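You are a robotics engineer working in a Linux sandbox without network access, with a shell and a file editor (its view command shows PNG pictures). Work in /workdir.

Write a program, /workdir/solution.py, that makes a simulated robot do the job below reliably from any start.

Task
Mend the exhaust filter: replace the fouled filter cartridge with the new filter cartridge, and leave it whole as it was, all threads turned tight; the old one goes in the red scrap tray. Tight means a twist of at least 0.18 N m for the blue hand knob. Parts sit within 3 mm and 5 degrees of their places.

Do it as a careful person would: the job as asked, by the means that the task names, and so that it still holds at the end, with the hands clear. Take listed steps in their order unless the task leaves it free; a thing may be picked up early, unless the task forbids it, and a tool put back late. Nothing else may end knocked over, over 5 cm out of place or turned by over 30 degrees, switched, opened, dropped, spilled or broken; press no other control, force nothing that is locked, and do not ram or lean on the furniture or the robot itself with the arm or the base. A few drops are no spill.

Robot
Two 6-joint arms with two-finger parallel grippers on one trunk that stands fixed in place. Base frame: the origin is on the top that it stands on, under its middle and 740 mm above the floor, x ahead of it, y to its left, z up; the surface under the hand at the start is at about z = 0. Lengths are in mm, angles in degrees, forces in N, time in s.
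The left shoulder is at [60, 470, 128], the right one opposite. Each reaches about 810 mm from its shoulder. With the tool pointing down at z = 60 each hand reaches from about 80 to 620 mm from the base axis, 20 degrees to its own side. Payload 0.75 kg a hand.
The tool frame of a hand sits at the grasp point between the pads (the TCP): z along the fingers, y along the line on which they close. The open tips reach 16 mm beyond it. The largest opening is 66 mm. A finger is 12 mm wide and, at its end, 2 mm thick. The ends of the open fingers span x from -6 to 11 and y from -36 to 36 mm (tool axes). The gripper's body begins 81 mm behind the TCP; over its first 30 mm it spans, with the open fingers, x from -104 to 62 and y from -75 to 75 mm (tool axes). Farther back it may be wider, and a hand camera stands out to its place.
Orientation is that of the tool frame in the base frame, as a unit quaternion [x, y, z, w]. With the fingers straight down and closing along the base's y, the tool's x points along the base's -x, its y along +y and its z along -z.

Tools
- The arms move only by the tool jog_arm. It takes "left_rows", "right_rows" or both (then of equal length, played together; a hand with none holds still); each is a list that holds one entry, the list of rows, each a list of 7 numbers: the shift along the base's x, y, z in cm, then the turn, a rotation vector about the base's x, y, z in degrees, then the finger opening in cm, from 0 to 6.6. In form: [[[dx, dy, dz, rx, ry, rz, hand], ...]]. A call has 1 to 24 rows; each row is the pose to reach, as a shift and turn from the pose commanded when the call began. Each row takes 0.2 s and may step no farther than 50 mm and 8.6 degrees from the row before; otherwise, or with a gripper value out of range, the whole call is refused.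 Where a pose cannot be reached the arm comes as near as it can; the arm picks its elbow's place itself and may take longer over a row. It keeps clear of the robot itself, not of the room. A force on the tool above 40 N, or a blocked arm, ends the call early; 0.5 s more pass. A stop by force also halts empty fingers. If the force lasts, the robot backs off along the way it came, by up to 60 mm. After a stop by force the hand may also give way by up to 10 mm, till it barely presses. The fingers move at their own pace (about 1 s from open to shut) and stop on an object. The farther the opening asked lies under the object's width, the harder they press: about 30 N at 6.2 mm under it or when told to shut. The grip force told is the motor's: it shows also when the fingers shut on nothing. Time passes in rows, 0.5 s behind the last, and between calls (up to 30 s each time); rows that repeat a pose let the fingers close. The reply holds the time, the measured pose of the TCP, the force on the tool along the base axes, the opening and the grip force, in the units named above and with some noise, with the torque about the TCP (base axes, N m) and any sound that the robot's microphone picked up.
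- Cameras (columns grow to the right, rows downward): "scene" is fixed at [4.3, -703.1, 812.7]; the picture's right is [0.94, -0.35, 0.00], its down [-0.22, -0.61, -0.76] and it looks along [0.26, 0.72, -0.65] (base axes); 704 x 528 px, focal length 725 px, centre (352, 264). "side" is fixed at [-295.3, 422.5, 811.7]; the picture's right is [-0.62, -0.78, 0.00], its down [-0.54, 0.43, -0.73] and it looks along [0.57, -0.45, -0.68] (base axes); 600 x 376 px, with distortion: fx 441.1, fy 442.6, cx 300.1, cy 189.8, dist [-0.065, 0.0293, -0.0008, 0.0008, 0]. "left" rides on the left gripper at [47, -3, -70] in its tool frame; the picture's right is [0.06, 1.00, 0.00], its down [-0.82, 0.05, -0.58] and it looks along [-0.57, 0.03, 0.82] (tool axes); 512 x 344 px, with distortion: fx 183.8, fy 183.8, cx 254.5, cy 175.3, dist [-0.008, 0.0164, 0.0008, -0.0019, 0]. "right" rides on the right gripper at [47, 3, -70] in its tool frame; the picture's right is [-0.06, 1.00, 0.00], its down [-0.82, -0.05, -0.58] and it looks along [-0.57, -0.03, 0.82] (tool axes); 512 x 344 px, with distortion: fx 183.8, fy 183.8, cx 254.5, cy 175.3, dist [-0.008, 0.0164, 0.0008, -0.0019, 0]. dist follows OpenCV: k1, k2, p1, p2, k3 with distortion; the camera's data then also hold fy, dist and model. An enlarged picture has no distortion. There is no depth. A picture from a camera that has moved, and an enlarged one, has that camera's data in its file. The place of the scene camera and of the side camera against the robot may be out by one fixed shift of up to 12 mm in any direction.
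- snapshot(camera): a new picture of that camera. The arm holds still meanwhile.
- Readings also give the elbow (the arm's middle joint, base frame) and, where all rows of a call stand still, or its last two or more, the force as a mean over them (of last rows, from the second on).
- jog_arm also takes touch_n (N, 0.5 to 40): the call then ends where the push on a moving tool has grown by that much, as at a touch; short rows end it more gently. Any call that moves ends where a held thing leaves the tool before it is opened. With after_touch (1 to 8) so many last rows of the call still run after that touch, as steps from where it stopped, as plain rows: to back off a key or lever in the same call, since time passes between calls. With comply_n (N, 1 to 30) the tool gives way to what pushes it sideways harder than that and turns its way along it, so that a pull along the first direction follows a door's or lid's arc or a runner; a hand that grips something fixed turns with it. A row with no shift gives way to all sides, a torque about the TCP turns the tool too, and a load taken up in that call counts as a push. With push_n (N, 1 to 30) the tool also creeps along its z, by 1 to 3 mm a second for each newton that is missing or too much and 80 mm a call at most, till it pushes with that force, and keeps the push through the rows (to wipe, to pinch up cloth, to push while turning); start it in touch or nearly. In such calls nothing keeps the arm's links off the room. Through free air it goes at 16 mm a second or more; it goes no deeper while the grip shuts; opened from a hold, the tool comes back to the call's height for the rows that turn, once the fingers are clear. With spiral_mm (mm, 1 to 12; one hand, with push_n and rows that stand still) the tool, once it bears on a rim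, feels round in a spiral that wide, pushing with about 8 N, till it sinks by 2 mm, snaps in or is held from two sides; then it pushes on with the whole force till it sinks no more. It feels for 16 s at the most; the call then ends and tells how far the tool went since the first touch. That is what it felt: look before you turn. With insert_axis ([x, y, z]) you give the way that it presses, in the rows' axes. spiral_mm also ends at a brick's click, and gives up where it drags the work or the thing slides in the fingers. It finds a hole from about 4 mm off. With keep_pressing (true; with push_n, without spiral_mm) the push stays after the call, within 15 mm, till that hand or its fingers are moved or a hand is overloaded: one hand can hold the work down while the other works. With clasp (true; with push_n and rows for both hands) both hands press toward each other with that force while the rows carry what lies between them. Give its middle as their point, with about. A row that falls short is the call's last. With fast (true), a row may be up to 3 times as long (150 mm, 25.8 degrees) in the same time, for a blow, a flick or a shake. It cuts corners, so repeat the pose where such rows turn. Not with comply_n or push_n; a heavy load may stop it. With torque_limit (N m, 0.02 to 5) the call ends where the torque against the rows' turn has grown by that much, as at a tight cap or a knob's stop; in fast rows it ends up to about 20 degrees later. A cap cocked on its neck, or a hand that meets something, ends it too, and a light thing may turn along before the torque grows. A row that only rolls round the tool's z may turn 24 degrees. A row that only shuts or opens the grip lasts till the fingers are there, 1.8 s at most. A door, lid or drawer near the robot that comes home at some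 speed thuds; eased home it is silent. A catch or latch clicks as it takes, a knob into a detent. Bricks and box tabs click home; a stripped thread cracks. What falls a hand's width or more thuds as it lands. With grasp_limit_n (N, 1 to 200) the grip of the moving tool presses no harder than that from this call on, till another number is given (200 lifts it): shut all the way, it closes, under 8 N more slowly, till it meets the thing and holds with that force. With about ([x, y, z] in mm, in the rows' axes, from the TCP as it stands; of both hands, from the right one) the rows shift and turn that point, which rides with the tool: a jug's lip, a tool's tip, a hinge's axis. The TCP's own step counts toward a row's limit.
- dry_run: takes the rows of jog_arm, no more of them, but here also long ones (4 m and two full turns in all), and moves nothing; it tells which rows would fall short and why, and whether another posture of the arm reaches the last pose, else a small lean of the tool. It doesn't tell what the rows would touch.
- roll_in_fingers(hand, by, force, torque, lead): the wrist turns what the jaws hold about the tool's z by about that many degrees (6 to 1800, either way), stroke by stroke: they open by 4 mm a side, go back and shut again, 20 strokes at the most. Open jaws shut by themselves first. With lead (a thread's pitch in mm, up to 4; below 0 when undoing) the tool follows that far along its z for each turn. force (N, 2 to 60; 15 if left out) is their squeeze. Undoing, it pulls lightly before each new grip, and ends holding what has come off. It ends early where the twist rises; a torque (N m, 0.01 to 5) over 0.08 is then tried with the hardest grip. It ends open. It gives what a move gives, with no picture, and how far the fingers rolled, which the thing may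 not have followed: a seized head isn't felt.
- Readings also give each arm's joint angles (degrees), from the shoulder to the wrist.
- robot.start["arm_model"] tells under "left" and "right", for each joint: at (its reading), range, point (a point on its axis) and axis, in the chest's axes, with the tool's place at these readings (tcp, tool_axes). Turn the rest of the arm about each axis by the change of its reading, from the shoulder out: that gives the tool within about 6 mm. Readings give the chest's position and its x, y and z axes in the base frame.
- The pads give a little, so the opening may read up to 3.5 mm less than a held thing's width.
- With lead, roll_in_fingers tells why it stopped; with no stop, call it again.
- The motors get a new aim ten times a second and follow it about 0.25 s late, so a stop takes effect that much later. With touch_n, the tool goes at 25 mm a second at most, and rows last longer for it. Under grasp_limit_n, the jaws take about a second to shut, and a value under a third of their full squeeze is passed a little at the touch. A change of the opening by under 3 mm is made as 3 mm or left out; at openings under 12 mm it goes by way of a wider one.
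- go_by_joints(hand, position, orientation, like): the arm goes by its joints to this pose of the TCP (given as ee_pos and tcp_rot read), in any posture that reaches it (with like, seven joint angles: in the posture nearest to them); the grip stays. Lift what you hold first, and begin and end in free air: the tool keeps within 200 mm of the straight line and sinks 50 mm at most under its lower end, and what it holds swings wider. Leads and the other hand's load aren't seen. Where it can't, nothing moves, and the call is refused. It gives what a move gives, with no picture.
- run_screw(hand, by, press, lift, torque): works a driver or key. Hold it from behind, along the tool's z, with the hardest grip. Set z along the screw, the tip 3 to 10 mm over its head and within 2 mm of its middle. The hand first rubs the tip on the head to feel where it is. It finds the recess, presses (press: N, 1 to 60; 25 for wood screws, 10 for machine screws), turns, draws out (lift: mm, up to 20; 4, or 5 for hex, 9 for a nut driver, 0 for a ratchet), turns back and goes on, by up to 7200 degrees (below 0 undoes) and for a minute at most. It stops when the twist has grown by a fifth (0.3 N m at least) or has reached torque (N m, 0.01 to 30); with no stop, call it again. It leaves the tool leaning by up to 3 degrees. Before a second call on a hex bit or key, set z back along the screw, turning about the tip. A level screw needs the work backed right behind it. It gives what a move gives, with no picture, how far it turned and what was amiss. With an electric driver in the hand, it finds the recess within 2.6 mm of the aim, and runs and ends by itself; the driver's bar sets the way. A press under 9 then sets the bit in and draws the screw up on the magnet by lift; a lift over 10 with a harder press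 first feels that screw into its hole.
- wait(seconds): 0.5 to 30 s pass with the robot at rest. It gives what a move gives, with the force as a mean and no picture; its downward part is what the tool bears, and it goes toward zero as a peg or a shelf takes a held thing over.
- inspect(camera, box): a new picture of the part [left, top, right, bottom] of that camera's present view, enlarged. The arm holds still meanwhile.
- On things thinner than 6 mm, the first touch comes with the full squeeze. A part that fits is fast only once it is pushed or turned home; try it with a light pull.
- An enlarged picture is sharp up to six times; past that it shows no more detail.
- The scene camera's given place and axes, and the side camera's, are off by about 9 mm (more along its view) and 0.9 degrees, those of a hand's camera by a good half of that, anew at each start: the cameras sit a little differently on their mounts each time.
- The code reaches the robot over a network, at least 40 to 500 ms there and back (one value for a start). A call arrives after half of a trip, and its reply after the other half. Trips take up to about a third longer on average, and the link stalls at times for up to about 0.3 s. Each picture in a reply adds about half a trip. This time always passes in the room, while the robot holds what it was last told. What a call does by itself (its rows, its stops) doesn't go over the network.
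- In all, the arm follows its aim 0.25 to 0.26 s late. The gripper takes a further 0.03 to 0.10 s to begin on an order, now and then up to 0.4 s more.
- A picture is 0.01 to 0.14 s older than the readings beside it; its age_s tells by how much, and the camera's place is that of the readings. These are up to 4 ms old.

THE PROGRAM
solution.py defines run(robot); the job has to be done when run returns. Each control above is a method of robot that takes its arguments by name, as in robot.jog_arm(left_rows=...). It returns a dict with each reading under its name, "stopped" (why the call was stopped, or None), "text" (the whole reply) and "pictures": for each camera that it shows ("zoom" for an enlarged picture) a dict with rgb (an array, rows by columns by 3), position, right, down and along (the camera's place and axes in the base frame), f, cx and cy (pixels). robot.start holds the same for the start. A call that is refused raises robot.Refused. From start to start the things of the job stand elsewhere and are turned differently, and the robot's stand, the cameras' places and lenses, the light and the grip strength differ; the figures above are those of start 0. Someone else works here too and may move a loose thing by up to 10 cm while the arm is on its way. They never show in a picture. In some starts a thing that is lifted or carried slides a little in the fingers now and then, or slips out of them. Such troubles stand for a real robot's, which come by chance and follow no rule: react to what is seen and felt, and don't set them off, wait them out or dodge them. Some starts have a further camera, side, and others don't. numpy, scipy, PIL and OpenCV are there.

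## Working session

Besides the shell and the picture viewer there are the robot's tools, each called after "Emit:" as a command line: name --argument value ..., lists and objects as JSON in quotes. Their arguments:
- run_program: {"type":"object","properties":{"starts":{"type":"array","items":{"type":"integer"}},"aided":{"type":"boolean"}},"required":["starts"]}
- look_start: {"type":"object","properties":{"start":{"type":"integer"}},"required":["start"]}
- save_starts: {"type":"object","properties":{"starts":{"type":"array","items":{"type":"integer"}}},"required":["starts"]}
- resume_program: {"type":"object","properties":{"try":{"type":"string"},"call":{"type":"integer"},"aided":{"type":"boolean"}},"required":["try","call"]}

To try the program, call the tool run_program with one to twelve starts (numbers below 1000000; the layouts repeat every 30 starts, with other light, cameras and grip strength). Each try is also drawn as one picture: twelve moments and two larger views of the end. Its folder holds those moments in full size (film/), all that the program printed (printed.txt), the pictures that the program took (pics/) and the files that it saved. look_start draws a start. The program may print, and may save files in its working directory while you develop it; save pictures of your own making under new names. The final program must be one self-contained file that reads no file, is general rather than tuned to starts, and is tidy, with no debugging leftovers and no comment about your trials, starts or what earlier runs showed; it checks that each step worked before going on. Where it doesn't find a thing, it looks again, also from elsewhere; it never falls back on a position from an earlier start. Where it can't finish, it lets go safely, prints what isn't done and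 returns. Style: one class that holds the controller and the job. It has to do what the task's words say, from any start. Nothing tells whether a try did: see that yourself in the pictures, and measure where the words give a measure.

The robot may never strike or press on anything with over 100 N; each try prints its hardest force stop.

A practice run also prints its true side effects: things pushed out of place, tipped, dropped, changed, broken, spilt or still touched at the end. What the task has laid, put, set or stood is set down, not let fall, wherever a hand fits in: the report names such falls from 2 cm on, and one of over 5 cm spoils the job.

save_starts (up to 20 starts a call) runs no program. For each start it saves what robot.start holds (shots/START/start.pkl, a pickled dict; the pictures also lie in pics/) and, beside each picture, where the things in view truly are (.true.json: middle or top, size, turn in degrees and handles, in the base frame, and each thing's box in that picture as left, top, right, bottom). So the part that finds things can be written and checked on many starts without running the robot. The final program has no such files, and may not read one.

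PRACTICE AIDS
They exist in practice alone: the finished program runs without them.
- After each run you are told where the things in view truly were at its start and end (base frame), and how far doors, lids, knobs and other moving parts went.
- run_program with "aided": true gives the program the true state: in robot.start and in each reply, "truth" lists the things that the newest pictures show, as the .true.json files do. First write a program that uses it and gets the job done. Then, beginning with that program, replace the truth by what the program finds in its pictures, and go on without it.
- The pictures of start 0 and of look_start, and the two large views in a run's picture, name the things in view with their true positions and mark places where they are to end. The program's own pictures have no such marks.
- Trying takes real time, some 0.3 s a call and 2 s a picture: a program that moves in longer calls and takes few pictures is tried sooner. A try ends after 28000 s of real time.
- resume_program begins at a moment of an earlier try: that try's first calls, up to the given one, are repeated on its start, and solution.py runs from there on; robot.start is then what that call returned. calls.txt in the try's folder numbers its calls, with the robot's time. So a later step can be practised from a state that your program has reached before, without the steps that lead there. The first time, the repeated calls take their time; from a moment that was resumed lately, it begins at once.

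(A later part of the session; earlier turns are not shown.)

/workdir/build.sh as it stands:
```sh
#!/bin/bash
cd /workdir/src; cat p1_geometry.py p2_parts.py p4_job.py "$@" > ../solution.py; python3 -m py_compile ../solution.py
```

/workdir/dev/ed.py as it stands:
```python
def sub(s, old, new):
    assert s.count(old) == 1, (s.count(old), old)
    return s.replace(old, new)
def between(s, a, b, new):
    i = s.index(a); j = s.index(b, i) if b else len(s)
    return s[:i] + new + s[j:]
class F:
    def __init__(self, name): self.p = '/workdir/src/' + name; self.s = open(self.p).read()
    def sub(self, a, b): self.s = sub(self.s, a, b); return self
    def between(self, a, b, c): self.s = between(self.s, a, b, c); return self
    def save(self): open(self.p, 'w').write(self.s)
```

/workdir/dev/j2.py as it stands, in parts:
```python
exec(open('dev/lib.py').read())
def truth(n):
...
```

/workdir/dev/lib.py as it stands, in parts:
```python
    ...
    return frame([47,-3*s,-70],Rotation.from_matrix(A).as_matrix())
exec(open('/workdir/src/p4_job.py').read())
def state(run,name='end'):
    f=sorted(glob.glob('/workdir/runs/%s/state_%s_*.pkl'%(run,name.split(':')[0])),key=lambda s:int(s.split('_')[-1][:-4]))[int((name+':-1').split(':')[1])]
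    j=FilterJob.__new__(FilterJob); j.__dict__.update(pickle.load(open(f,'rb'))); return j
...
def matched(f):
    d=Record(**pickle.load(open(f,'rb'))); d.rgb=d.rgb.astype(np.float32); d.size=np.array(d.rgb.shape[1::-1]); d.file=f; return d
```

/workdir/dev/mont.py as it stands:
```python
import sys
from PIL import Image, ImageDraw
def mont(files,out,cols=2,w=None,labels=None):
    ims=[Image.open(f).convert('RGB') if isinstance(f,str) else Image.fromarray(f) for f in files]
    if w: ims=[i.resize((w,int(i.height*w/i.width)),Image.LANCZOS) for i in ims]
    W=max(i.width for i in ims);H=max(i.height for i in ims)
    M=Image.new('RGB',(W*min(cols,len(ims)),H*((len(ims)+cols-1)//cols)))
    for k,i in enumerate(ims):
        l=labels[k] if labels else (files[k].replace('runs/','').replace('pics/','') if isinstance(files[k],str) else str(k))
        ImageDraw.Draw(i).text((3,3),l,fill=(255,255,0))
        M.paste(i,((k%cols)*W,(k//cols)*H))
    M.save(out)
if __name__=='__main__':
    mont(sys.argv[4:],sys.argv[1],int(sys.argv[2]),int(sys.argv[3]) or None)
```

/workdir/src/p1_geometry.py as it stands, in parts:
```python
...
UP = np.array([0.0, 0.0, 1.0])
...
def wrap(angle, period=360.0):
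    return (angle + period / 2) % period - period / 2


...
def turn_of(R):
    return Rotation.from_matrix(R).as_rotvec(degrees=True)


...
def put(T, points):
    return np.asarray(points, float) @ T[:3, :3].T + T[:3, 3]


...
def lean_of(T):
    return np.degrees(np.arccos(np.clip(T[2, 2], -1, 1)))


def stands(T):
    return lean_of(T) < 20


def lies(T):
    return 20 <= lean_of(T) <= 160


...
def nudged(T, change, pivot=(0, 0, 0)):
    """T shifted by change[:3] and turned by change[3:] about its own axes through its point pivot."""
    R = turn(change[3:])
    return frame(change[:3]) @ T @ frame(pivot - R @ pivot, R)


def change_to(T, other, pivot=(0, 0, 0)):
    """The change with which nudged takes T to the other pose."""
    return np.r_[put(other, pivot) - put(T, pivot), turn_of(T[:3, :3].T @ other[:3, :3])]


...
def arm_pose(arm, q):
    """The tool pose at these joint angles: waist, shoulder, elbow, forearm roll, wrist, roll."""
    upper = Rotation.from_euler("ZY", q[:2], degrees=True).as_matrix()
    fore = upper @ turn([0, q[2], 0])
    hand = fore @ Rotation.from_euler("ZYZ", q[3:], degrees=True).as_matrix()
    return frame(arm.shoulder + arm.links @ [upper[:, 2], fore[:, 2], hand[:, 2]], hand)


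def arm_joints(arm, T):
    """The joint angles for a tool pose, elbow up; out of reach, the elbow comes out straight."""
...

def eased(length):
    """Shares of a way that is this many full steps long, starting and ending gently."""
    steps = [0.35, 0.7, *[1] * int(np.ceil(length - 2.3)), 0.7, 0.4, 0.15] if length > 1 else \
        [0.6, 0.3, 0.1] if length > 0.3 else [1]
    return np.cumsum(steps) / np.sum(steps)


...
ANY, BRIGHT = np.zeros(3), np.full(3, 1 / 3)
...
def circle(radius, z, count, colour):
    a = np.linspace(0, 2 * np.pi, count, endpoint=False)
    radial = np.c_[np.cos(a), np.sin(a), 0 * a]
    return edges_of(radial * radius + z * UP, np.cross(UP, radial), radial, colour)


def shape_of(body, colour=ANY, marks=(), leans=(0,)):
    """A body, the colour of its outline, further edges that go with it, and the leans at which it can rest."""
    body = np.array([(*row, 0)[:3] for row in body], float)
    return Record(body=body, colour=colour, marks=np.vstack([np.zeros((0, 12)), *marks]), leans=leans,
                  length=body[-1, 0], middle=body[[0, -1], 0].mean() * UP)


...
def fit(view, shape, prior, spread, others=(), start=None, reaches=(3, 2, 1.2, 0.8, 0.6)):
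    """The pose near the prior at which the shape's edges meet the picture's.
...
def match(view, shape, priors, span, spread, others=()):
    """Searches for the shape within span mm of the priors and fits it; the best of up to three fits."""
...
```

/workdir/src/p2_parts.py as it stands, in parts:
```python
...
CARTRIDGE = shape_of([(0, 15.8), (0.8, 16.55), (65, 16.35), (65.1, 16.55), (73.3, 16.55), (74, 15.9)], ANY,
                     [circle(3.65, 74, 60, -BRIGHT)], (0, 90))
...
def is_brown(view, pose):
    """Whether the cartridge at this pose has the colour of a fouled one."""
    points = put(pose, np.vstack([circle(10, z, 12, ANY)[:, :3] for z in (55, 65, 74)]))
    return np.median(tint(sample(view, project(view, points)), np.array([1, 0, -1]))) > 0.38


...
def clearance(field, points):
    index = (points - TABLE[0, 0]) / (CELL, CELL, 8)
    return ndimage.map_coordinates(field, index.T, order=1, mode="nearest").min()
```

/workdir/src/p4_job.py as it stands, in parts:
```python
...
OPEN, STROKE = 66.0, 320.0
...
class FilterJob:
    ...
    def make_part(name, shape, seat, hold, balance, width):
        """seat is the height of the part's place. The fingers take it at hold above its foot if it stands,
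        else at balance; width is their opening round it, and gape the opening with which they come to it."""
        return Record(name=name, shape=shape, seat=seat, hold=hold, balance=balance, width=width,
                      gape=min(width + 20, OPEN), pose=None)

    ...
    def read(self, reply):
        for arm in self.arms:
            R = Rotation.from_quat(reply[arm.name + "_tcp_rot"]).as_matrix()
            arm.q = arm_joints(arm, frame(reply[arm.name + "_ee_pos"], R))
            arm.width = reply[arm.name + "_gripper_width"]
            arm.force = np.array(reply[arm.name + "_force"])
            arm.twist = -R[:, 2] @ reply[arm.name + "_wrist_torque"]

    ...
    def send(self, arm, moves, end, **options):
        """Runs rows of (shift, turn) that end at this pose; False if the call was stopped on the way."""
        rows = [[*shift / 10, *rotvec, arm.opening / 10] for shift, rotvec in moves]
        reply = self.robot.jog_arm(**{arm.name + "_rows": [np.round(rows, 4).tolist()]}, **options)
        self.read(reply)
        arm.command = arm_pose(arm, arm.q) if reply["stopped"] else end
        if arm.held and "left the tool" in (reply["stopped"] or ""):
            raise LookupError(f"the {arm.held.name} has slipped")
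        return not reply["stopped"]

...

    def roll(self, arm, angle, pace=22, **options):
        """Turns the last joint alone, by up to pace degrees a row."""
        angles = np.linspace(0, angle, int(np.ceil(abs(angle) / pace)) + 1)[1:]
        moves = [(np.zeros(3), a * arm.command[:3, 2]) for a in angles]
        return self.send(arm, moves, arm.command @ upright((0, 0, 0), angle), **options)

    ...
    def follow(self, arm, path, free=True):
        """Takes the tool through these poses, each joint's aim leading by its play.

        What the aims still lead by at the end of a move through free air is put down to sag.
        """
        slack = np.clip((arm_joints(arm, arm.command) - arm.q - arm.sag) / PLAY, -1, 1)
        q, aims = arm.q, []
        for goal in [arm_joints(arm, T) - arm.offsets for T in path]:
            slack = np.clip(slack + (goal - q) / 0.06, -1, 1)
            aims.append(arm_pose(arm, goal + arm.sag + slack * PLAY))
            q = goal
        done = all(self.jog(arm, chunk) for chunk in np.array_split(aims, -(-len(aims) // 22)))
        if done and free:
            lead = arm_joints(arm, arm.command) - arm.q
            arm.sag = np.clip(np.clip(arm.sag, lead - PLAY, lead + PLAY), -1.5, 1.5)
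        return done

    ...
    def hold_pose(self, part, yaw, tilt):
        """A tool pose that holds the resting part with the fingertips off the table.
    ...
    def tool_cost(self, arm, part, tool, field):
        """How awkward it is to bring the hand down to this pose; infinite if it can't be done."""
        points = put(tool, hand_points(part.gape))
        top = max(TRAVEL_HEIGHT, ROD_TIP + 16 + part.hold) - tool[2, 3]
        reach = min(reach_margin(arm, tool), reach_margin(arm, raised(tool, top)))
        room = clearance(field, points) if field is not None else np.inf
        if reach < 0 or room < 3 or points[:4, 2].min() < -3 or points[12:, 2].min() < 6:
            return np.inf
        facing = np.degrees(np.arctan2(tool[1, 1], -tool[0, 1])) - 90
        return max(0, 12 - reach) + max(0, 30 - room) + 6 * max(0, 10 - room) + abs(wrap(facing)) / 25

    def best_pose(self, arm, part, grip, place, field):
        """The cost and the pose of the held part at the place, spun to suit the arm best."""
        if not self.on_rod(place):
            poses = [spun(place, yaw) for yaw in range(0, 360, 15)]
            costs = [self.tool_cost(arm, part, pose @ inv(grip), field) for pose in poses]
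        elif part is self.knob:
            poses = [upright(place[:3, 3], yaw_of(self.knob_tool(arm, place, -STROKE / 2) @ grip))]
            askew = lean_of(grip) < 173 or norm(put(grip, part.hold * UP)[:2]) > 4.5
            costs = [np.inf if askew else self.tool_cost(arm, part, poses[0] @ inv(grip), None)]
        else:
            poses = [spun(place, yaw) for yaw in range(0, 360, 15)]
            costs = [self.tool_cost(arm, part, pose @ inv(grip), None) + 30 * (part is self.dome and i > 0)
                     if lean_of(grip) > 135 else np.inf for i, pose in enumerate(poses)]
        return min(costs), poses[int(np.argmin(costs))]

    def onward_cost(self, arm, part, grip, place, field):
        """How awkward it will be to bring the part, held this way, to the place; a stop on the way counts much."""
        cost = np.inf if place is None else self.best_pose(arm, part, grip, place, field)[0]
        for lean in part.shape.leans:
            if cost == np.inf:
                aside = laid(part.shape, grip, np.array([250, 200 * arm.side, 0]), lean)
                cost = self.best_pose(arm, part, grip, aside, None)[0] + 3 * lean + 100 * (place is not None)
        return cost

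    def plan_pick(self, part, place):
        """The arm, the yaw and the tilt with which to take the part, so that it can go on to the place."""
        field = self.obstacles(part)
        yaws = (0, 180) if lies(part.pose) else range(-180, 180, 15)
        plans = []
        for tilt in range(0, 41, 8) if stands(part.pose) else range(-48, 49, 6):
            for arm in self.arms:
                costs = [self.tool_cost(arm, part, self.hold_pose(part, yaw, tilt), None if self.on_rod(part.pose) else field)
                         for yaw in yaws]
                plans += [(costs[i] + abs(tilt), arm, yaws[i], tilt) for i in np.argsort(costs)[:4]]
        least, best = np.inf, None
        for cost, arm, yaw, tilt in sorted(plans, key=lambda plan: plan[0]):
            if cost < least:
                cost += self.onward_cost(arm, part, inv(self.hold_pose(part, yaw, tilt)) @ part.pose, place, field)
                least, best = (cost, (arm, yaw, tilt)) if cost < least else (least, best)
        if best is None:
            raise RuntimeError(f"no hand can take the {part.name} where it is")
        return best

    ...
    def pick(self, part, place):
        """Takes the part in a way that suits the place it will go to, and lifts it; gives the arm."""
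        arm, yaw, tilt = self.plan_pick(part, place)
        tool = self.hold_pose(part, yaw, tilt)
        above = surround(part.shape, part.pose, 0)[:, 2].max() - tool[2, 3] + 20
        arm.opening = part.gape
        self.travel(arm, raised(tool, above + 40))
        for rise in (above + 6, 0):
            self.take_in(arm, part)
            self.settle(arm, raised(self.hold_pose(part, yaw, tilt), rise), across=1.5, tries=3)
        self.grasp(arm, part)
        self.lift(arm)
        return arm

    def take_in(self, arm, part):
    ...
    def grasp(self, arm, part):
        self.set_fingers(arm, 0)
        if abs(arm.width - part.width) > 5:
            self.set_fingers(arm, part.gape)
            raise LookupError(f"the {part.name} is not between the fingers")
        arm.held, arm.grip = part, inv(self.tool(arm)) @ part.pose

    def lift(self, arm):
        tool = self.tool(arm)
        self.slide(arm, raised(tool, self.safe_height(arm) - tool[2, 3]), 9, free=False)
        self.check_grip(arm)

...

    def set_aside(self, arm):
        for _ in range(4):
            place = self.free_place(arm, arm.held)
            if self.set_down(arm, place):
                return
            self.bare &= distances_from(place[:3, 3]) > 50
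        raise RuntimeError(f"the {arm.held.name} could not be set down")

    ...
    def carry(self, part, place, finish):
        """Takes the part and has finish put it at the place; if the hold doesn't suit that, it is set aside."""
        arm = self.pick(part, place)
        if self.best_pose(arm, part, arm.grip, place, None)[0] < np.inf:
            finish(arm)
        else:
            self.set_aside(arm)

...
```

```bash
cd /workdir; for s in 2 5 16; do echo == $s; ./L 023_start$s | grep  "DROP\|RECOVER\|located\|plan\|set_down\|STOP\|SOUND\|width [0-2]" | cut -c1-130; done; ./L 023_start5 | tail -12;  tail -5 runs/023_start5/calls.txt
```

```text
== 2
  located [280.74 -27.96  36.76] lean 1 heading -180 low -0.5 cpu 9.4
DROP knob [ 283.98 -122.74  186.42]
RECOVER LookupError('dropped knob') 91
  located [ 285.6  -121.75  155.84] lean 0 heading -170 low 143.3 cpu 0.2
  set_down [ 139.01 -129.22    7.65] lean 57 tool tilt 44
  plan dome right [ 285.56 -121.54   92.  ] lean 0 tilt 0 yaw 0 cpu 0.3
  set_down [ 168. -244.    0.] lean 0 tool tilt 1
  plan fouled cartridge left [ 285.56 -121.54   83.  ] lean 0 tilt 40 yaw -45 cpu 0.6
  width 29.9
DROP fouled cartridge [172.82  52.31  61.02]
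RECOVER LookupError('dropped fouled cartridge') 157
  located [151.52 -10.6   18.3 ] lean 89 heading 68 low 0.9 cpu 4.0
  plan fouled cartridge left [151.52 -10.6   18.3 ] lean 89 tilt -18 yaw 0 cpu 0.6
DROP fouled cartridge [127.07  26.75  83.19]
RECOVER LookupError('dropped fouled cartridge') 181
  located [158.71  42.72  11.92] lean 90 heading 34 low -4.7 cpu 4.2
  plan fouled cartridge left [158.71  42.72  11.92] lean 90 tilt -18 yaw 0 cpu 0.6
  width 29.9
  set_down [310. 176.   4.] lean 0 tool tilt 72
RECOVER LookupError('the fouled cartridge is not where it was') 211
  located [312.2  171.75  34.5 ] lean 1 heading 175 low -2.7 cpu 4.7
  plan new cartridge right [280.74 -27.96  36.76] lean 1 tilt 0 yaw 90 cpu 0.4
DROP new cartridge [ 257.38 -301.8    47.54]
RECOVER LookupError('dropped new cartridge') 234
  located [ 255.82 -303.15   36.05] lean 0 heading 167 low -1.0 cpu 1.0
  plan new cartridge right [ 255.82 -303.15   36.05] lean 0 tilt 0 yaw 0 cpu 0.4
  plan dome right [ 167.89 -246.23   46.72] lean 0 tilt 0 yaw 0 cpu 0.4
DROP dome [ 136.57 -245.71   44.61]
RECOVER LookupError('dropped dome') 285
  located [ 204.87 -247.58   21.2 ] lean 90 heading -1 low -3.1 cpu 19.3
  plan dome right [ 204.87 -247.58   21.2 ] lean 90 tilt -18 yaw 0 cpu 0.7
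  set_down [ 168. -244.    0.] lean 0 tool tilt 72
RECOVER LookupError('the dome is not where it was') 313
  located [ 171.5  -249.14   45.64] lean 1 heading 159 low -0.9 cpu 1.0
  plan dome right [ 171.5  -249.14   45.64] lean 1 tilt 0 yaw 0 cpu 0.4
  plan knob right [ 129.77 -128.44   15.32] lean 56 tilt -6 yaw 0 cpu 0.6
DROP knob [ 135.08 -127.39   52.8 ]
RECOVER LookupError('dropped knob') 368
  located [ 136.69 -117.96   10.23] lean 54 heading 58 low -4.2 cpu 4.1
  plan knob right [ 136.69 -117.96   10.23] lean 54 tilt -6 yaw 0 cpu 0.6
  set_down [ 144. -120.    0.] lean 0 tool tilt 50
  plan knob right [ 144.53 -115.48   13.6 ] lean 0 tilt 0 yaw 75 cpu 0.5
   STOP 1044: stopped in row 9 (right hand): the torque grew by the amount asked; the commanded pose is now the measured one
== 5
  located [ 340.82 -181.21   37.13] lean 0 heading -159 low 0.0 cpu 9.6
DROP knob [ 288.88 -118.4   191.01]
   SOUND 230 heard: thud
RECOVER LookupError('dropped knob') 90
  located [348.18  65.48  11.73] lean 56 heading -151 low -2.7 cpu 21.0
  plan dome right [ 287.58 -120.12   92.  ] lean 0 tilt 0 yaw 0 cpu 0.3
  set_down [ 148. -120.    0.] lean 0 tool tilt 1
  plan fouled cartridge left [ 287.58 -120.12   83.  ] lean 0 tilt 40 yaw -45 cpu 0.6
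DROP fouled cartridge [154.3   12.34  51.01]
RECOVER LookupError('dropped fouled cartridge') 140
  located [216.81   9.72  15.52] lean 90 heading -3 low -1.1 cpu 6.5
  plan fouled cartridge left [216.81   9.72  15.52] lean 90 tilt -18 yaw 0 cpu 0.9
  width 29.9
  set_down [176.  12.   0.] lean 0 tool tilt 70
== 16
  located [ 342.17 -213.21   37.5 ] lean 0 heading -159 low 0.4 cpu 9.6
DROP knob [283.2  -66.08 186.34]
RECOVER LookupError('dropped knob') 88
  located [281.99 -61.7  157.  ] lean 1 heading -92 low 144.3 cpu 0.2
  set_down [144. -84.   0.] lean 0 tool tilt 16
  plan dome right [284.48 -68.06  92.  ] lean 0 tilt 0 yaw 0 cpu 0.3
  set_down [ 172. -200.    0.] lean 0 tool tilt 0
  plan fouled cartridge left [284.48 -68.06  83.  ] lean 0 tilt 24 yaw -45 cpu 0.5
DROP fouled cartridge [142.08  65.18  44.76]
RECOVER LookupError('dropped fouled cartridge') 149
  located [211.16  65.68  15.68] lean 90 heading 1 low -1.1 cpu 3.8
  plan fouled cartridge left [211.16  65.68  15.68] lean 90 tilt -18 yaw 0 cpu 0.5
  set_down [172.  64.   0.] lean 0 tool tilt 71
  v36 CARTRIDGE sup 0.80 sh 1.00 d [ 3.9 -2.  -1. ] at [179.9  11.8  15.6] lean 90.1
  located [216.81   9.72  15.52] lean 90 heading -3 low -1.1 cpu 6.5
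PICK  call 145 t 349 fouled cartridge
  plan fouled cartridge left [216.81   9.72  15.52] lean 90 tilt -18 yaw 0 cpu 0.9
  v37 CARTRIDGE sup 0.83 sh 1.00 d [-0.6  0.3  1. ] at [179.2  11.9  15.7] lean 88.7
  settle True 3 [-0.7  0.9 -1.5 -0.3  0. ] z 58
  v38 CARTRIDGE sup 0.82 sh 0.79 d [-7.9  0.5 -1.5] at [171.3  12.4  14.2] lean 88.7
  settle True 1 [-1.1  0.9 -1.1 -0.  -0. ] z 20
  width 29.9
  v39 CARTRIDGE sup 0.62 sh 1.00 d [ 0.4  0.3 -0.2] at [172.7  12.1 214.3] lean 88.3
SET_ASIDE  call 160 t 385 left
  set_down [176.  12.   0.] lean 0 tool tilt 70
155 375.3 s jog_arm
156 378.8 s jog_arm
157 379.1 s inspect
158 384.3 s jog_arm
159 385.3 s jog_arm
```

```bash
cd /workdir; ./L 023_start2 | grep -A32 "DROP knob \[ 283" | cut -c1-130; python3 - <<'E'
exec(open('dev/lib.py').read())
for r in ('023_start5','023_start16'):
    j=state(r); a=j.arms[0]; print(a.q, arm_joints(a,a.command), j.reply['left_joint angles'], change_to(a.command,arm_pose(a,a.q))); print(j.reply['text'][:300])
    j=state(r,'set_aside'); a=j.arms[0]; print(a.q, arm_joints(a,a.command), j.reply['left_joint angles'], change_to(a.command,arm_pose(a,a.q))); print(j.reply['text'][:300])
E
```

```text
DROP knob [ 283.98 -122.74  186.42]
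RECOVER LookupError('dropped knob') 91
LOCATE knob 91
  v18 KNOB sup 0.98 sh 1.00 d [ 0.  -0.2  3.3] at [ 285.7 -121.7  143.3] lean 0.3
  located [ 285.6  -121.75  155.84] lean 0 heading -170 low 143.3 cpu 0.2
UNSCREW  call 94 t 245
  settle True 1 [ 0.6 -0.7  0.   0.3  0. ] z 165
  width 32.6
  press -8 short 1.6 [-0.21 -0.62  6.41] F [ 0.5  0.3 -4.2] foot [ 288.52 -129.14  146.17]
  v19 KNOB sup 0.96 sh 0.92 d [10.2  7.4  3.4] at [ 296.2 -122.8  149.9] lean 14.1
  v20 KNOB sup 0.95 sh 1.00 d [ 0.4 -1.1  0. ] at [ 295.8 -123.4  192.2] lean 15.3
SET_ASIDE  call 103 t 264 right
  set_down [ 139.01 -129.22    7.65] lean 57 tool tilt 44
  v21 KNOB sup 0.95 sh 1.00 d [-0.1 -0.4 -0. ] at [ 138.1 -134.9   58.8] lean 57.2
  settle True 2 [ 0.2  1.5  0.5 -0.2 -0.2] z 71
  press -10 short 0.7 [-0.34  0.27  9.29] F [-0.5  0.6  2.4] foot [ 138.59 -128.85   16.92]
  press 2 short 3.1 [0.02 1.56 1.09] F [-1.  -1.4 10.6] foot [ 139.05 -127.44    8.74]
  press 6 short 7.0 [0.5  3.39 1.  ] F [-1.3 -5.7 19.4] foot [ 139.69 -125.51    8.7 ]
  v22 KNOB sup 1.00 sh 0.57 d [0.  0.1 0.9] at [ 139.6 -125.3    8.3] lean 55.7
PICK  call 116 t 293 dome
  plan dome right [ 285.56 -121.54   92.  ] lean 0 tilt 0 yaw 0 cpu 0.3
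  v23 DOME sup 0.89 sh 0.91 d [0.3 0.3 0.5] at [ 286.1 -121.2   46.5] lean 0.4
  settle True 1 [-0.4  0.  -1.1 -0.1 -0. ] z 165
  v24 DOME sup 0.81 sh 0.93 d [ 0.1  0.5 -0.2] at [ 287.  -120.2   46.4] lean 1.1
  settle True 3 [ 1.   1.2  1.5  0.2 -0. ] z 110
  width 47.6
  v25 DOME sup 0.83 sh 1.00 d [-1.2  0.7  1.1] at [ 287.4 -116.8  163.4] lean 0.9
SET_ASIDE  call 128 t 315 right
  set_down [ 168. -244.    0.] lean 0 tool tilt 1
  v26 DOME sup 0.83 sh 1.00 d [0.2 0.1 0.3] at [ 167.  -245.3   52.8] lean 0.1
  settle True 1 [-0.2 -0.3 -1.1 -0.1  0.2] z 111
  press -10 short 0.8 [-1.12 -1.03  9.21] F [0.8 0.9 0.9] foot [ 166.93 -244.96    9.21]
  press 2 short 2.2 [-0.65 -1.29  0.2 ] F [-2.1 -2.9 17.6] foot [ 167.52 -245.09    0.19]
[-100.22   35.78   71.73   70.47   92.92 -110.91] [ -99.77   46.83   78.97   70.45   85.73 -129.33] [100.2, 24.5, 0.0, 83.0, -70.5, 92.9, 110.9] [ -2.61   3.32 126.31  -0.34  -0.69   1.33]
t: 385.3
left_ee_pos: [167.7, 8.3, 225.4]
left_tcp_rot: [-0.002, 0.807, -0.014, 0.59]
left_force: [-1.0, -5.4, -0.9]
left_wrist_torque: [0.07, 0.01, 0.14]
left_gripper_width: 29.9
left_grip_force: 25.6
left_joint angles: [100.2, 24.5, 0.0, 83.0, -70.5, 92.9, 110.9]
left_elbow: [28.1, 294.1, 375.8]
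l
[-100.22   35.78   71.73   70.47   92.92 -110.91] [ -99.77   46.83   78.97   70.45   85.73 -129.33] [100.2, 24.5, 0.0, 83.0, -70.5, 92.9, 110.9] [ -2.61   3.32 126.31  -0.34  -0.69   1.33]
t: 385.3
left_ee_pos: [167.7, 8.3, 225.4]
left_tcp_rot: [-0.002, 0.807, -0.014, 0.59]
left_force: [-1.0, -5.4, -0.9]
left_wrist_torque: [0.07, 0.01, 0.14]
left_gripper_width: 29.9
left_grip_force: 25.6
left_joint angles: [100.2, 24.5, 0.0, 83.0, -70.5, 92.9, 110.9]
left_elbow: [28.1, 294.1, 375.8]
l
[ -99.27   35.85   71.22   63.17  105.23 -114.63] [ -99.72   44.52   78.31   60.98   98.13 -130.27] [99.3, 24.6, 0.0, 82.4, -63.1, 105.2, 114.5] [  2.5    1.58 101.96  -0.53   0.74   1.42]
t: 361.8
left_ee_pos: [166.9, 57.0, 220.2]
left_tcp_rot: [-0.101, 0.812, 0.074, 0.57]
left_force: [-1.6, -0.5, 0.8]
left_wrist_torque: [0.13, 0.02, 0.16]
left_gripper_width: 30.8
left_grip_force: 32.6
left_joint angles: [99.3, 24.6, 0.0, 82.4, -63.1, 105.2, 114.5]
left_elbow: [31.0, 293.0, 376.0]
le
[ -99.27   35.85   71.22   63.17  105.23 -114.63] [ -99.72   44.52   78.31   60.98   98.13 -130.27] [99.3, 24.6, 0.0, 82.4, -63.1, 105.2, 114.5] [  2.5    1.58 101.96  -0.53   0.74   1.42]
t: 361.8
left_ee_pos: [166.9, 57.0, 220.2]
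left_tcp_rot: [-0.101, 0.812, 0.074, 0.57]
left_force: [-1.6, -0.5, 0.8]
left_wrist_torque: [0.13, 0.02, 0.16]
left_gripper_width: 30.8
left_grip_force: 32.6
left_joint angles: [99.3, 24.6, 0.0, 82.4, -63.1, 105.2, 114.5]
left_elbow: [31.0, 293.0, 376.0]
le
```

```bash
cd /workdir; python3 - <<'E'
exec(open('dev/lib.py').read())
j=state('023_start5'); t=j.reply['text']; print(t[t.index('right_elbow'):]); print(j.reply['stopped'], j.arms[0].links, j.reply.keys())
E
python3 dev/mont.py v/a.png 3 500 runs/023_start5/o03[6-9].jpg runs/023_start2/o022.jpg runs/023_start5/film/$(ls runs/023_start5/film | tail -1); ls runs/023_start5/film
```

```text
right_elbow: [-39.0, -506.9, 415.0]
left joints allow a turn about the tool's z of: [280.0, -60.0]
chest position: [-0.1, -0.1, 128.0]
chest axes: [[1.0, 0.0, 0.0], [0.0, 1.0, 0.0], [0.0, 0.0, 1.0]]
None [305.92 299.95 199.72] dict_keys(['stopped', 'text', 't', 'left_ee_pos', 'left_tcp_rot', 'left_force', 'left_wrist_torque', 'left_gripper_width', 'left_grip_force', 'left_joint angles', 'left_elbow', 'left hand out of reach, approached as far as the arm can', 'right_ee_pos', 'right_tcp_rot', 'right_force', 'right_wrist_torque', 'right_gripper_width', 'right_grip_force', 'right_joint angles', 'right_elbow', "left joints allow a turn about the tool's z of", 'chest position', 'chest axes', 'pictures'])
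00_0s.png
01_17s.png
02_39s.png
03_65s.png
04_93s.png
05_127s.png
06_163s.png
07_195s.png
08_235s.png
09_287s.png
10_339s.png
11_387s.png
```

View /workdir/v/a.png

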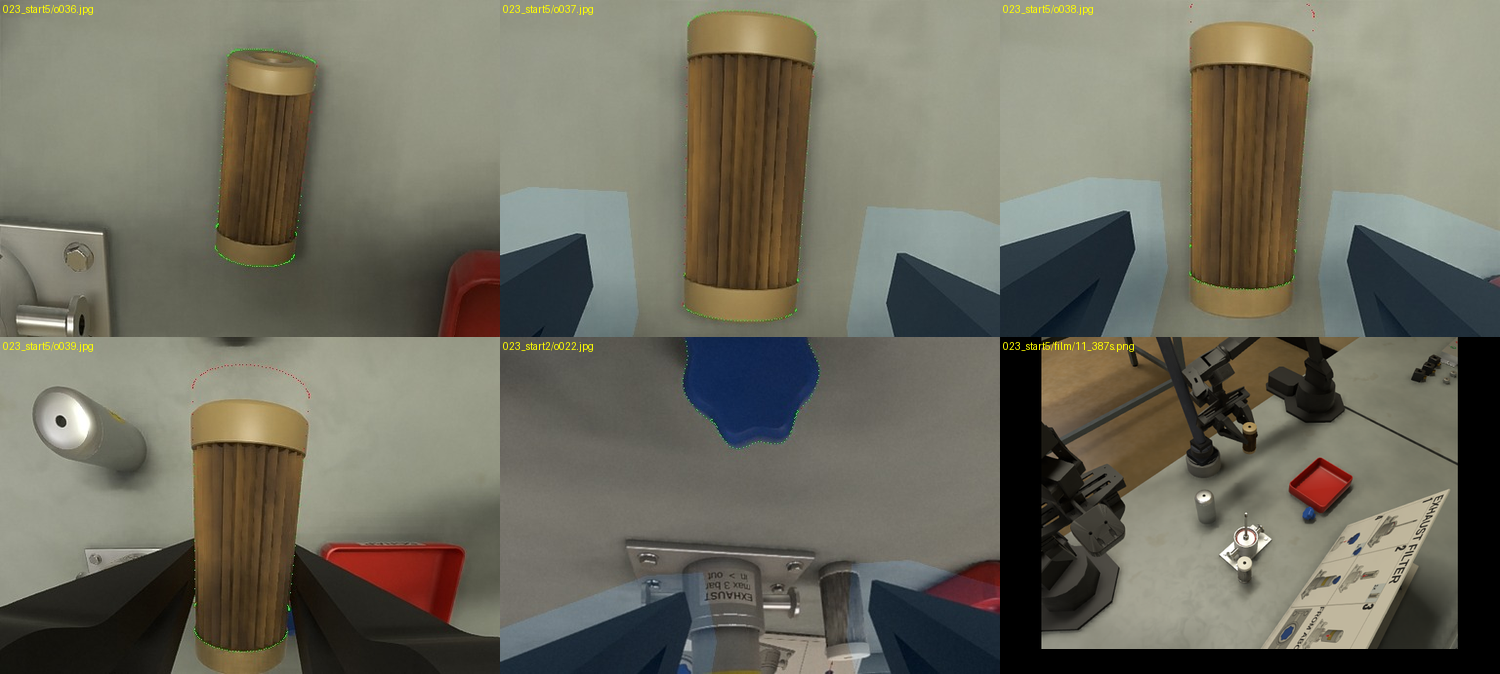

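```bash
cd /workdir; cat > solution.py <<'E'
def run(robot):
    print(robot.start['left_ee_pos'])
    for dz in (0, 2, 2):
        r = robot.jog_arm(left_rows=[[[0, 0, dz, 0, 0, 0, 0]] * 3])
        print(r['left_ee_pos'], [k for k in r if 'reach' in k], [r[k] for k in r if 'reach' in k])
E
```

```text
(no output)
```

Emit:
resume_program --try "023_start5" --call 159

```text
start 5: the program ran to its end; ended at 390 s after 3 calls; force stops 0; side effects: wf fouled is still touched; picture: runs/024_start5/film.png
truly, at the start (base frame, mm): new filter cartridge middle [338.0, -181.0, 37.0], turned -145.0 degrees; steel filter dome middle [285.0, -120.0, 92.0], turned -90.0 degrees; blue hand knob middle [285.0, -120.0, 150.0], turned -90.0 degrees; scrap top [305.0, 165.0, 4.0], turned -90.0 degrees; red scrap tray middle [305.0, 165.0, 18.0], turned -90.0 degrees; filter leaflet middle [550.0, -90.0, 133.0], turned -84.0 degrees
truly, at the end (base frame, mm): new filter cartridge middle [338.0, -181.0, 37.0], turned -145.0 degrees; steel filter dome middle [144.0, -122.0, 46.0], turned -90.0 degrees; blue hand knob middle [344.0, 64.0, 14.0], turned -23.0 degrees; fouled filter cartridge middle [171.0, 10.0, 243.0], turned -46.0 degrees; scrap top [305.0, 165.0, 4.0], turned -90.0 degrees; red scrap tray middle [305.0, 165.0, 18.0], turned -90.0 degrees; filter leaflet middle [551.0, -91.0, 133.0], turned -84.0 degrees
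[168.0, 8.3, 225.6]
[167.8, 8.3, 225.7] [] []
[167.8, 7.9, 239.7] [] []
[167.1, 6.8, 259.8] [] []
```

```bash
cd /workdir; python3 - <<'E'
import sys; sys.path.insert(0,'dev')
from ed import *
f=F('p4_job.py')
f.between('''        arm.command = arm_pose(arm, arm.q) if reply["stopped"] else end''','''    def roll(''','''        stopped = reply["stopped"] or ""
        short = f"{arm.name} hand out of reach" in reply["text"]
        arm.command = arm_pose(arm, arm.q) if stopped else arm_pose(arm, arm.q + arm.sag) if short else end
        if arm.held and "left the tool" in stopped:
            raise LookupError(f"the {arm.held.name} has slipped")
        return not stopped and not short

    def jog(self, arm, aims):
        """Sends the motors through these poses, with more between any that lie too far apart."""
        poses = []
        for last, aim in zip([arm.command, *aims], aims):
            way = change_to(last, aim)
            count = int(max(norm(way[:3]) / 48, norm(way[3:]) / 8.4)) + 1
            poses += [nudged(last, way * (i + 1) / count) for i in range(count)]
        for chunk in np.array_split(poses, -(-len(poses) // 24)):
            back = inv(arm.command[:3, :3])
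            moves = [((T - arm.command)[:3, 3], turn_of(T[:3, :3] @ back)) for T in chunk]
            if not self.send(arm, moves, chunk[-1]):
                return False
        return True

''')
f.sub('''        done = all(self.jog(arm, chunk) for chunk in np.array_split(aims, -(-len(aims) // 22)))
''','''        done = self.jog(arm, aims)
''')
f.sub('''        room = clearance(field, points) if field is not None else np.inf
''','''        room = np.inf if field is None else min(clearance(field, points), clearance(field, wrist_line(arm, tool)) - 50)
''')
f.sub('''        return max(0, 12 - reach) + max(0, 30 - room) + 6 * max(0, 10 - room) + abs(wrap(facing)) / 25
''','''        return max(0, 12 - reach) + max(0, 30 - room) + 6 * max(0, 10 - room) + abs(wrap(facing)) / 25
''')
f.sub('''                cost = self.best_pose(arm, part, grip, aside, None)[0] + 3 * lean + 100 * (place is not None)
''','''                cost = self.best_pose(arm, part, grip, aside, None)[0] + tilt_cost(lean_of(aside @ inv(grip)) - 180)
                cost += 3 * lean + 100 * (place is not None)
''')
f.sub('''        cost = np.inf if place is None else self.best_pose(arm, part, grip, place, field)[0]
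''','''        cost = self.best_pose(arm, part, grip, place, field)[0] if place is not None and stands(part.pose) else np.inf
''')
f.sub('''                plans += [(costs[i] + abs(tilt), arm, yaws[i], tilt) for i in np.argsort(costs)[:4]]
''','''                plans += [(costs[i] + tilt_cost(tilt) + 8 * part.tried.count((arm.name, yaws[i])), arm, yaws[i], tilt)
                          for i in np.argsort(costs)[:4]]
''')
f.sub('''        tool = self.hold_pose(part, yaw, tilt)
        above''','''        part.tried.append((arm.name, yaw))
        tool = self.hold_pose(part, yaw, tilt)
        above''')
f.sub('''        self.grasp(arm, part)
        self.lift(arm)
''','''        self.grasp(arm, part)
        part.tried.clear()
        self.lift(arm)
''')
f.sub('''gape=min(width + 20, OPEN), pose=None)''','''gape=min(width + 20, OPEN), pose=None, tried=[])''')
f.sub('''        if self.best_pose(arm, part, arm.grip, place, None)[0] < np.inf:
''','''        if stands(part.pose) and self.best_pose(arm, part, arm.grip, place, None)[0] < np.inf:
''')
f.sub('''None) + 30 * (part is self.dome and i > 0)
                     if lean_of(grip) > 135 else np.inf for i, pose in enumerate(poses)]''','''None) + 30 * (part is self.dome and i > 0)
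                     for i, pose in enumerate(poses)]''')
f.save()
f=F('p1_geometry.py')
f.sub('''def eased(length):''','''def wrist_line(arm, T):
    """Points along the middle of the wrist and of the outer forearm."""
    q = arm_joints(arm, T)
    fore = Rotation.from_euler("ZY", [q[0], q[1] + q[2]], degrees=True).apply(UP)
    wrist = put(T, -arm.links[2] * UP)
    return wrist - np.array([*(T[:3, 2] * d for d in (-80, -40, 0)), *(fore * d for d in (40, 80, 120))])


def tilt_cost(tilt):
    return abs(tilt) / 2 + tilt ** 2 / 60


def eased(length):''').save()
E
cat > dev/j3.py <<'E'
exec(open('dev/lib.py').read())
C2=shape_of([(0, 15.8), (0.8, 16.55), (65, 16.35), (65.1, 16.55), (73.3, 16.55), (74, 15.9)], ANY,[circle(3.65, 74, 60, -BRIGHT),circle(16.6,9,70,ANY),circle(16.6,65,70,ANY)])
C3=shape_of([(0, 15.8), (0.8, 16.55), (9,16.5), (65, 16.4), (73.3, 16.55), (74, 15.9)], ANY,[circle(3.65, 74, 60, -BRIGHT),circle(3.65, 0, 60, -BRIGHT),circle(16.55,9,70,ANY),circle(16.55,65,70,ANY)])
res={}
for r in sorted(glob.glob('runs/022_*')+glob.glob('runs/023_start[25]')):
    for f in sorted(glob.glob(r+'/m*.pkl')):
        m=matched(f)
        if m.name!='CARTRIDGE': continue
        s0=fit(m,CARTRIDGE,m.fit,m.spread,m.others)
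        if s0.support<.55 or s0.shown<.6: continue
        pri=m.priors if len(m.priors)<5 else [m.fit]
        o=[match(m,C,pri,10,m.spread,m.others) for C in (CARTRIDGE,C2,C3)]
        key=(lies(m.fit),m.held is not None,is_brown(m,m.fit))
        res.setdefault(key,[]).append([x.support for x in o]+[change_to(o[0].pose,x.pose,CARTRIDGE.middle)[2] for x in o[1:]])
        if lies(m.fit): print(f,[ (round(x.support,2),put(x.pose,CARTRIDGE.middle).round(1)) for x in o])
for k,v in res.items(): print(k,len(v),np.mean(v,0),np.min(v,0),np.std(v,0)[3:])
E
python3 dev/j3.py
```

```text
runs/023_start2/m032.pkl [(np.float64(0.94), array([152. , -11.5,  14.4])), (np.float64(0.77), array([151.7, -10.9,  17.3])), (np.float64(0.77), array([151.6, -10.9,  17.4]))]
runs/023_start2/m033.pkl [(np.float64(0.83), array([151.3,  -7.8,  16. ])), (np.float64(0.72), array([151.5,  -7.5,  17.2])), (np.float64(0.73), array([151.6,  -7.5,  17.3]))]
runs/023_start2/m034.pkl [(np.float64(0.72), array([151.4,  -7.6,  16.9])), (np.float64(0.78), array([151.4,  -7.5,  17. ])), (np.float64(0.81), array([151.4,  -7.5,  17. ]))]
runs/023_start2/m035.pkl [(np.float64(0.88), array([150.1, -15.1, 215.8])), (np.float64(0.74), array([153.4,  -7.6, 216.8])), (np.float64(0.75), array([153.4,  -7.6, 216.7]))]
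runs/023_start2/m037.pkl [(np.float64(0.69), array([158.8,  42.7,  10.9])), (np.float64(0.72), array([151.3,  37.9,  17.2])), (np.float64(0.71), array([151.3,  37.8,  13.6]))]
runs/023_start2/m038.pkl [(np.float64(0.73), array([157.7,  45.3,  13.7])), (np.float64(0.88), array([151.4,  41.1,  15.6])), (np.float64(0.9), array([151.4,  41.2,  15.4]))]
runs/023_start2/m039.pkl [(np.float64(0.68), array([157.2,  45.8,  14.7])), (np.float64(0.78), array([150.7,  41.3,  16.7])), (np.float64(0.78), array([150.7,  41.4,  16.7]))]
runs/023_start2/m040.pkl [(np.float64(0.95), array([152.1,  39.6, 217.1])), (np.float64(0.89), array([152. ,  39.5, 217.4])), (np.float64(0.9), array([152.1,  39.6, 217.1]))]
runs/023_start5/m036.pkl [(np.float64(0.8), array([216.8,   9.7,  15.5])), (np.float64(0.95), array([216.7,   9.6,  15.8])), (np.float64(0.83), array([216.7,   9.8,  15.8]))]
runs/023_start5/m037.pkl [(np.float64(0.83), array([216.2,  10. ,  16.5])), (np.float64(0.76), array([216.2,  10. ,  16.7])), (np.float64(0.68), array([216.2,  10. ,  16.6]))]
runs/023_start5/m038.pkl [(np.float64(0.82), array([208.2,  10.5,  15. ])), (np.float64(0.79), array([216.2,  10.2,  17.3])), (np.float64(0.78), array([216.2,  10.2,  17.3]))]
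runs/023_start5/m039.pkl [(np.float64(0.73), array([217. ,   9.6, 217.1])), (np.float64(0.72), array([217. ,   9.6, 217.2])), (np.float64(0.72), array([217.6,   9.6, 216.6]))]
(np.False_, False, np.True_) 14 [ 0.85  0.84  0.83 -0.14 -0.22] [ 0.75  0.73  0.73 -0.63 -0.78] [0.15 0.21]
(np.False_, True, np.True_) 11 [ 0.76  0.75  0.75 -1.3  -0.58] [ 0.61  0.57  0.54 -7.41 -7.4 ] [2.73 3.87]
(np.False_, False, np.False_) 15 [ 0.88  0.86  0.85 -0.09 -0.11] [ 0.77  0.78  0.77 -0.22 -0.49] [0.06 0.31]
(np.False_, True, np.False_) 21 [ 0.78  0.79  0.78 -0.02 -0.12] [ 0.69  0.71  0.68 -0.11 -0.35] [0.08 0.14]
(np.True_, False, np.True_) 9 [0.78 0.79 0.78 1.89 1.51] [0.68 0.72 0.68 0.09 0.03] [1.83 1.07]
(np.True_, True, np.True_) 3 [0.85 0.79 0.79 0.46 0.16] [ 0.73  0.72  0.72  0.16 -0.5 ] [0.32 0.58]
```

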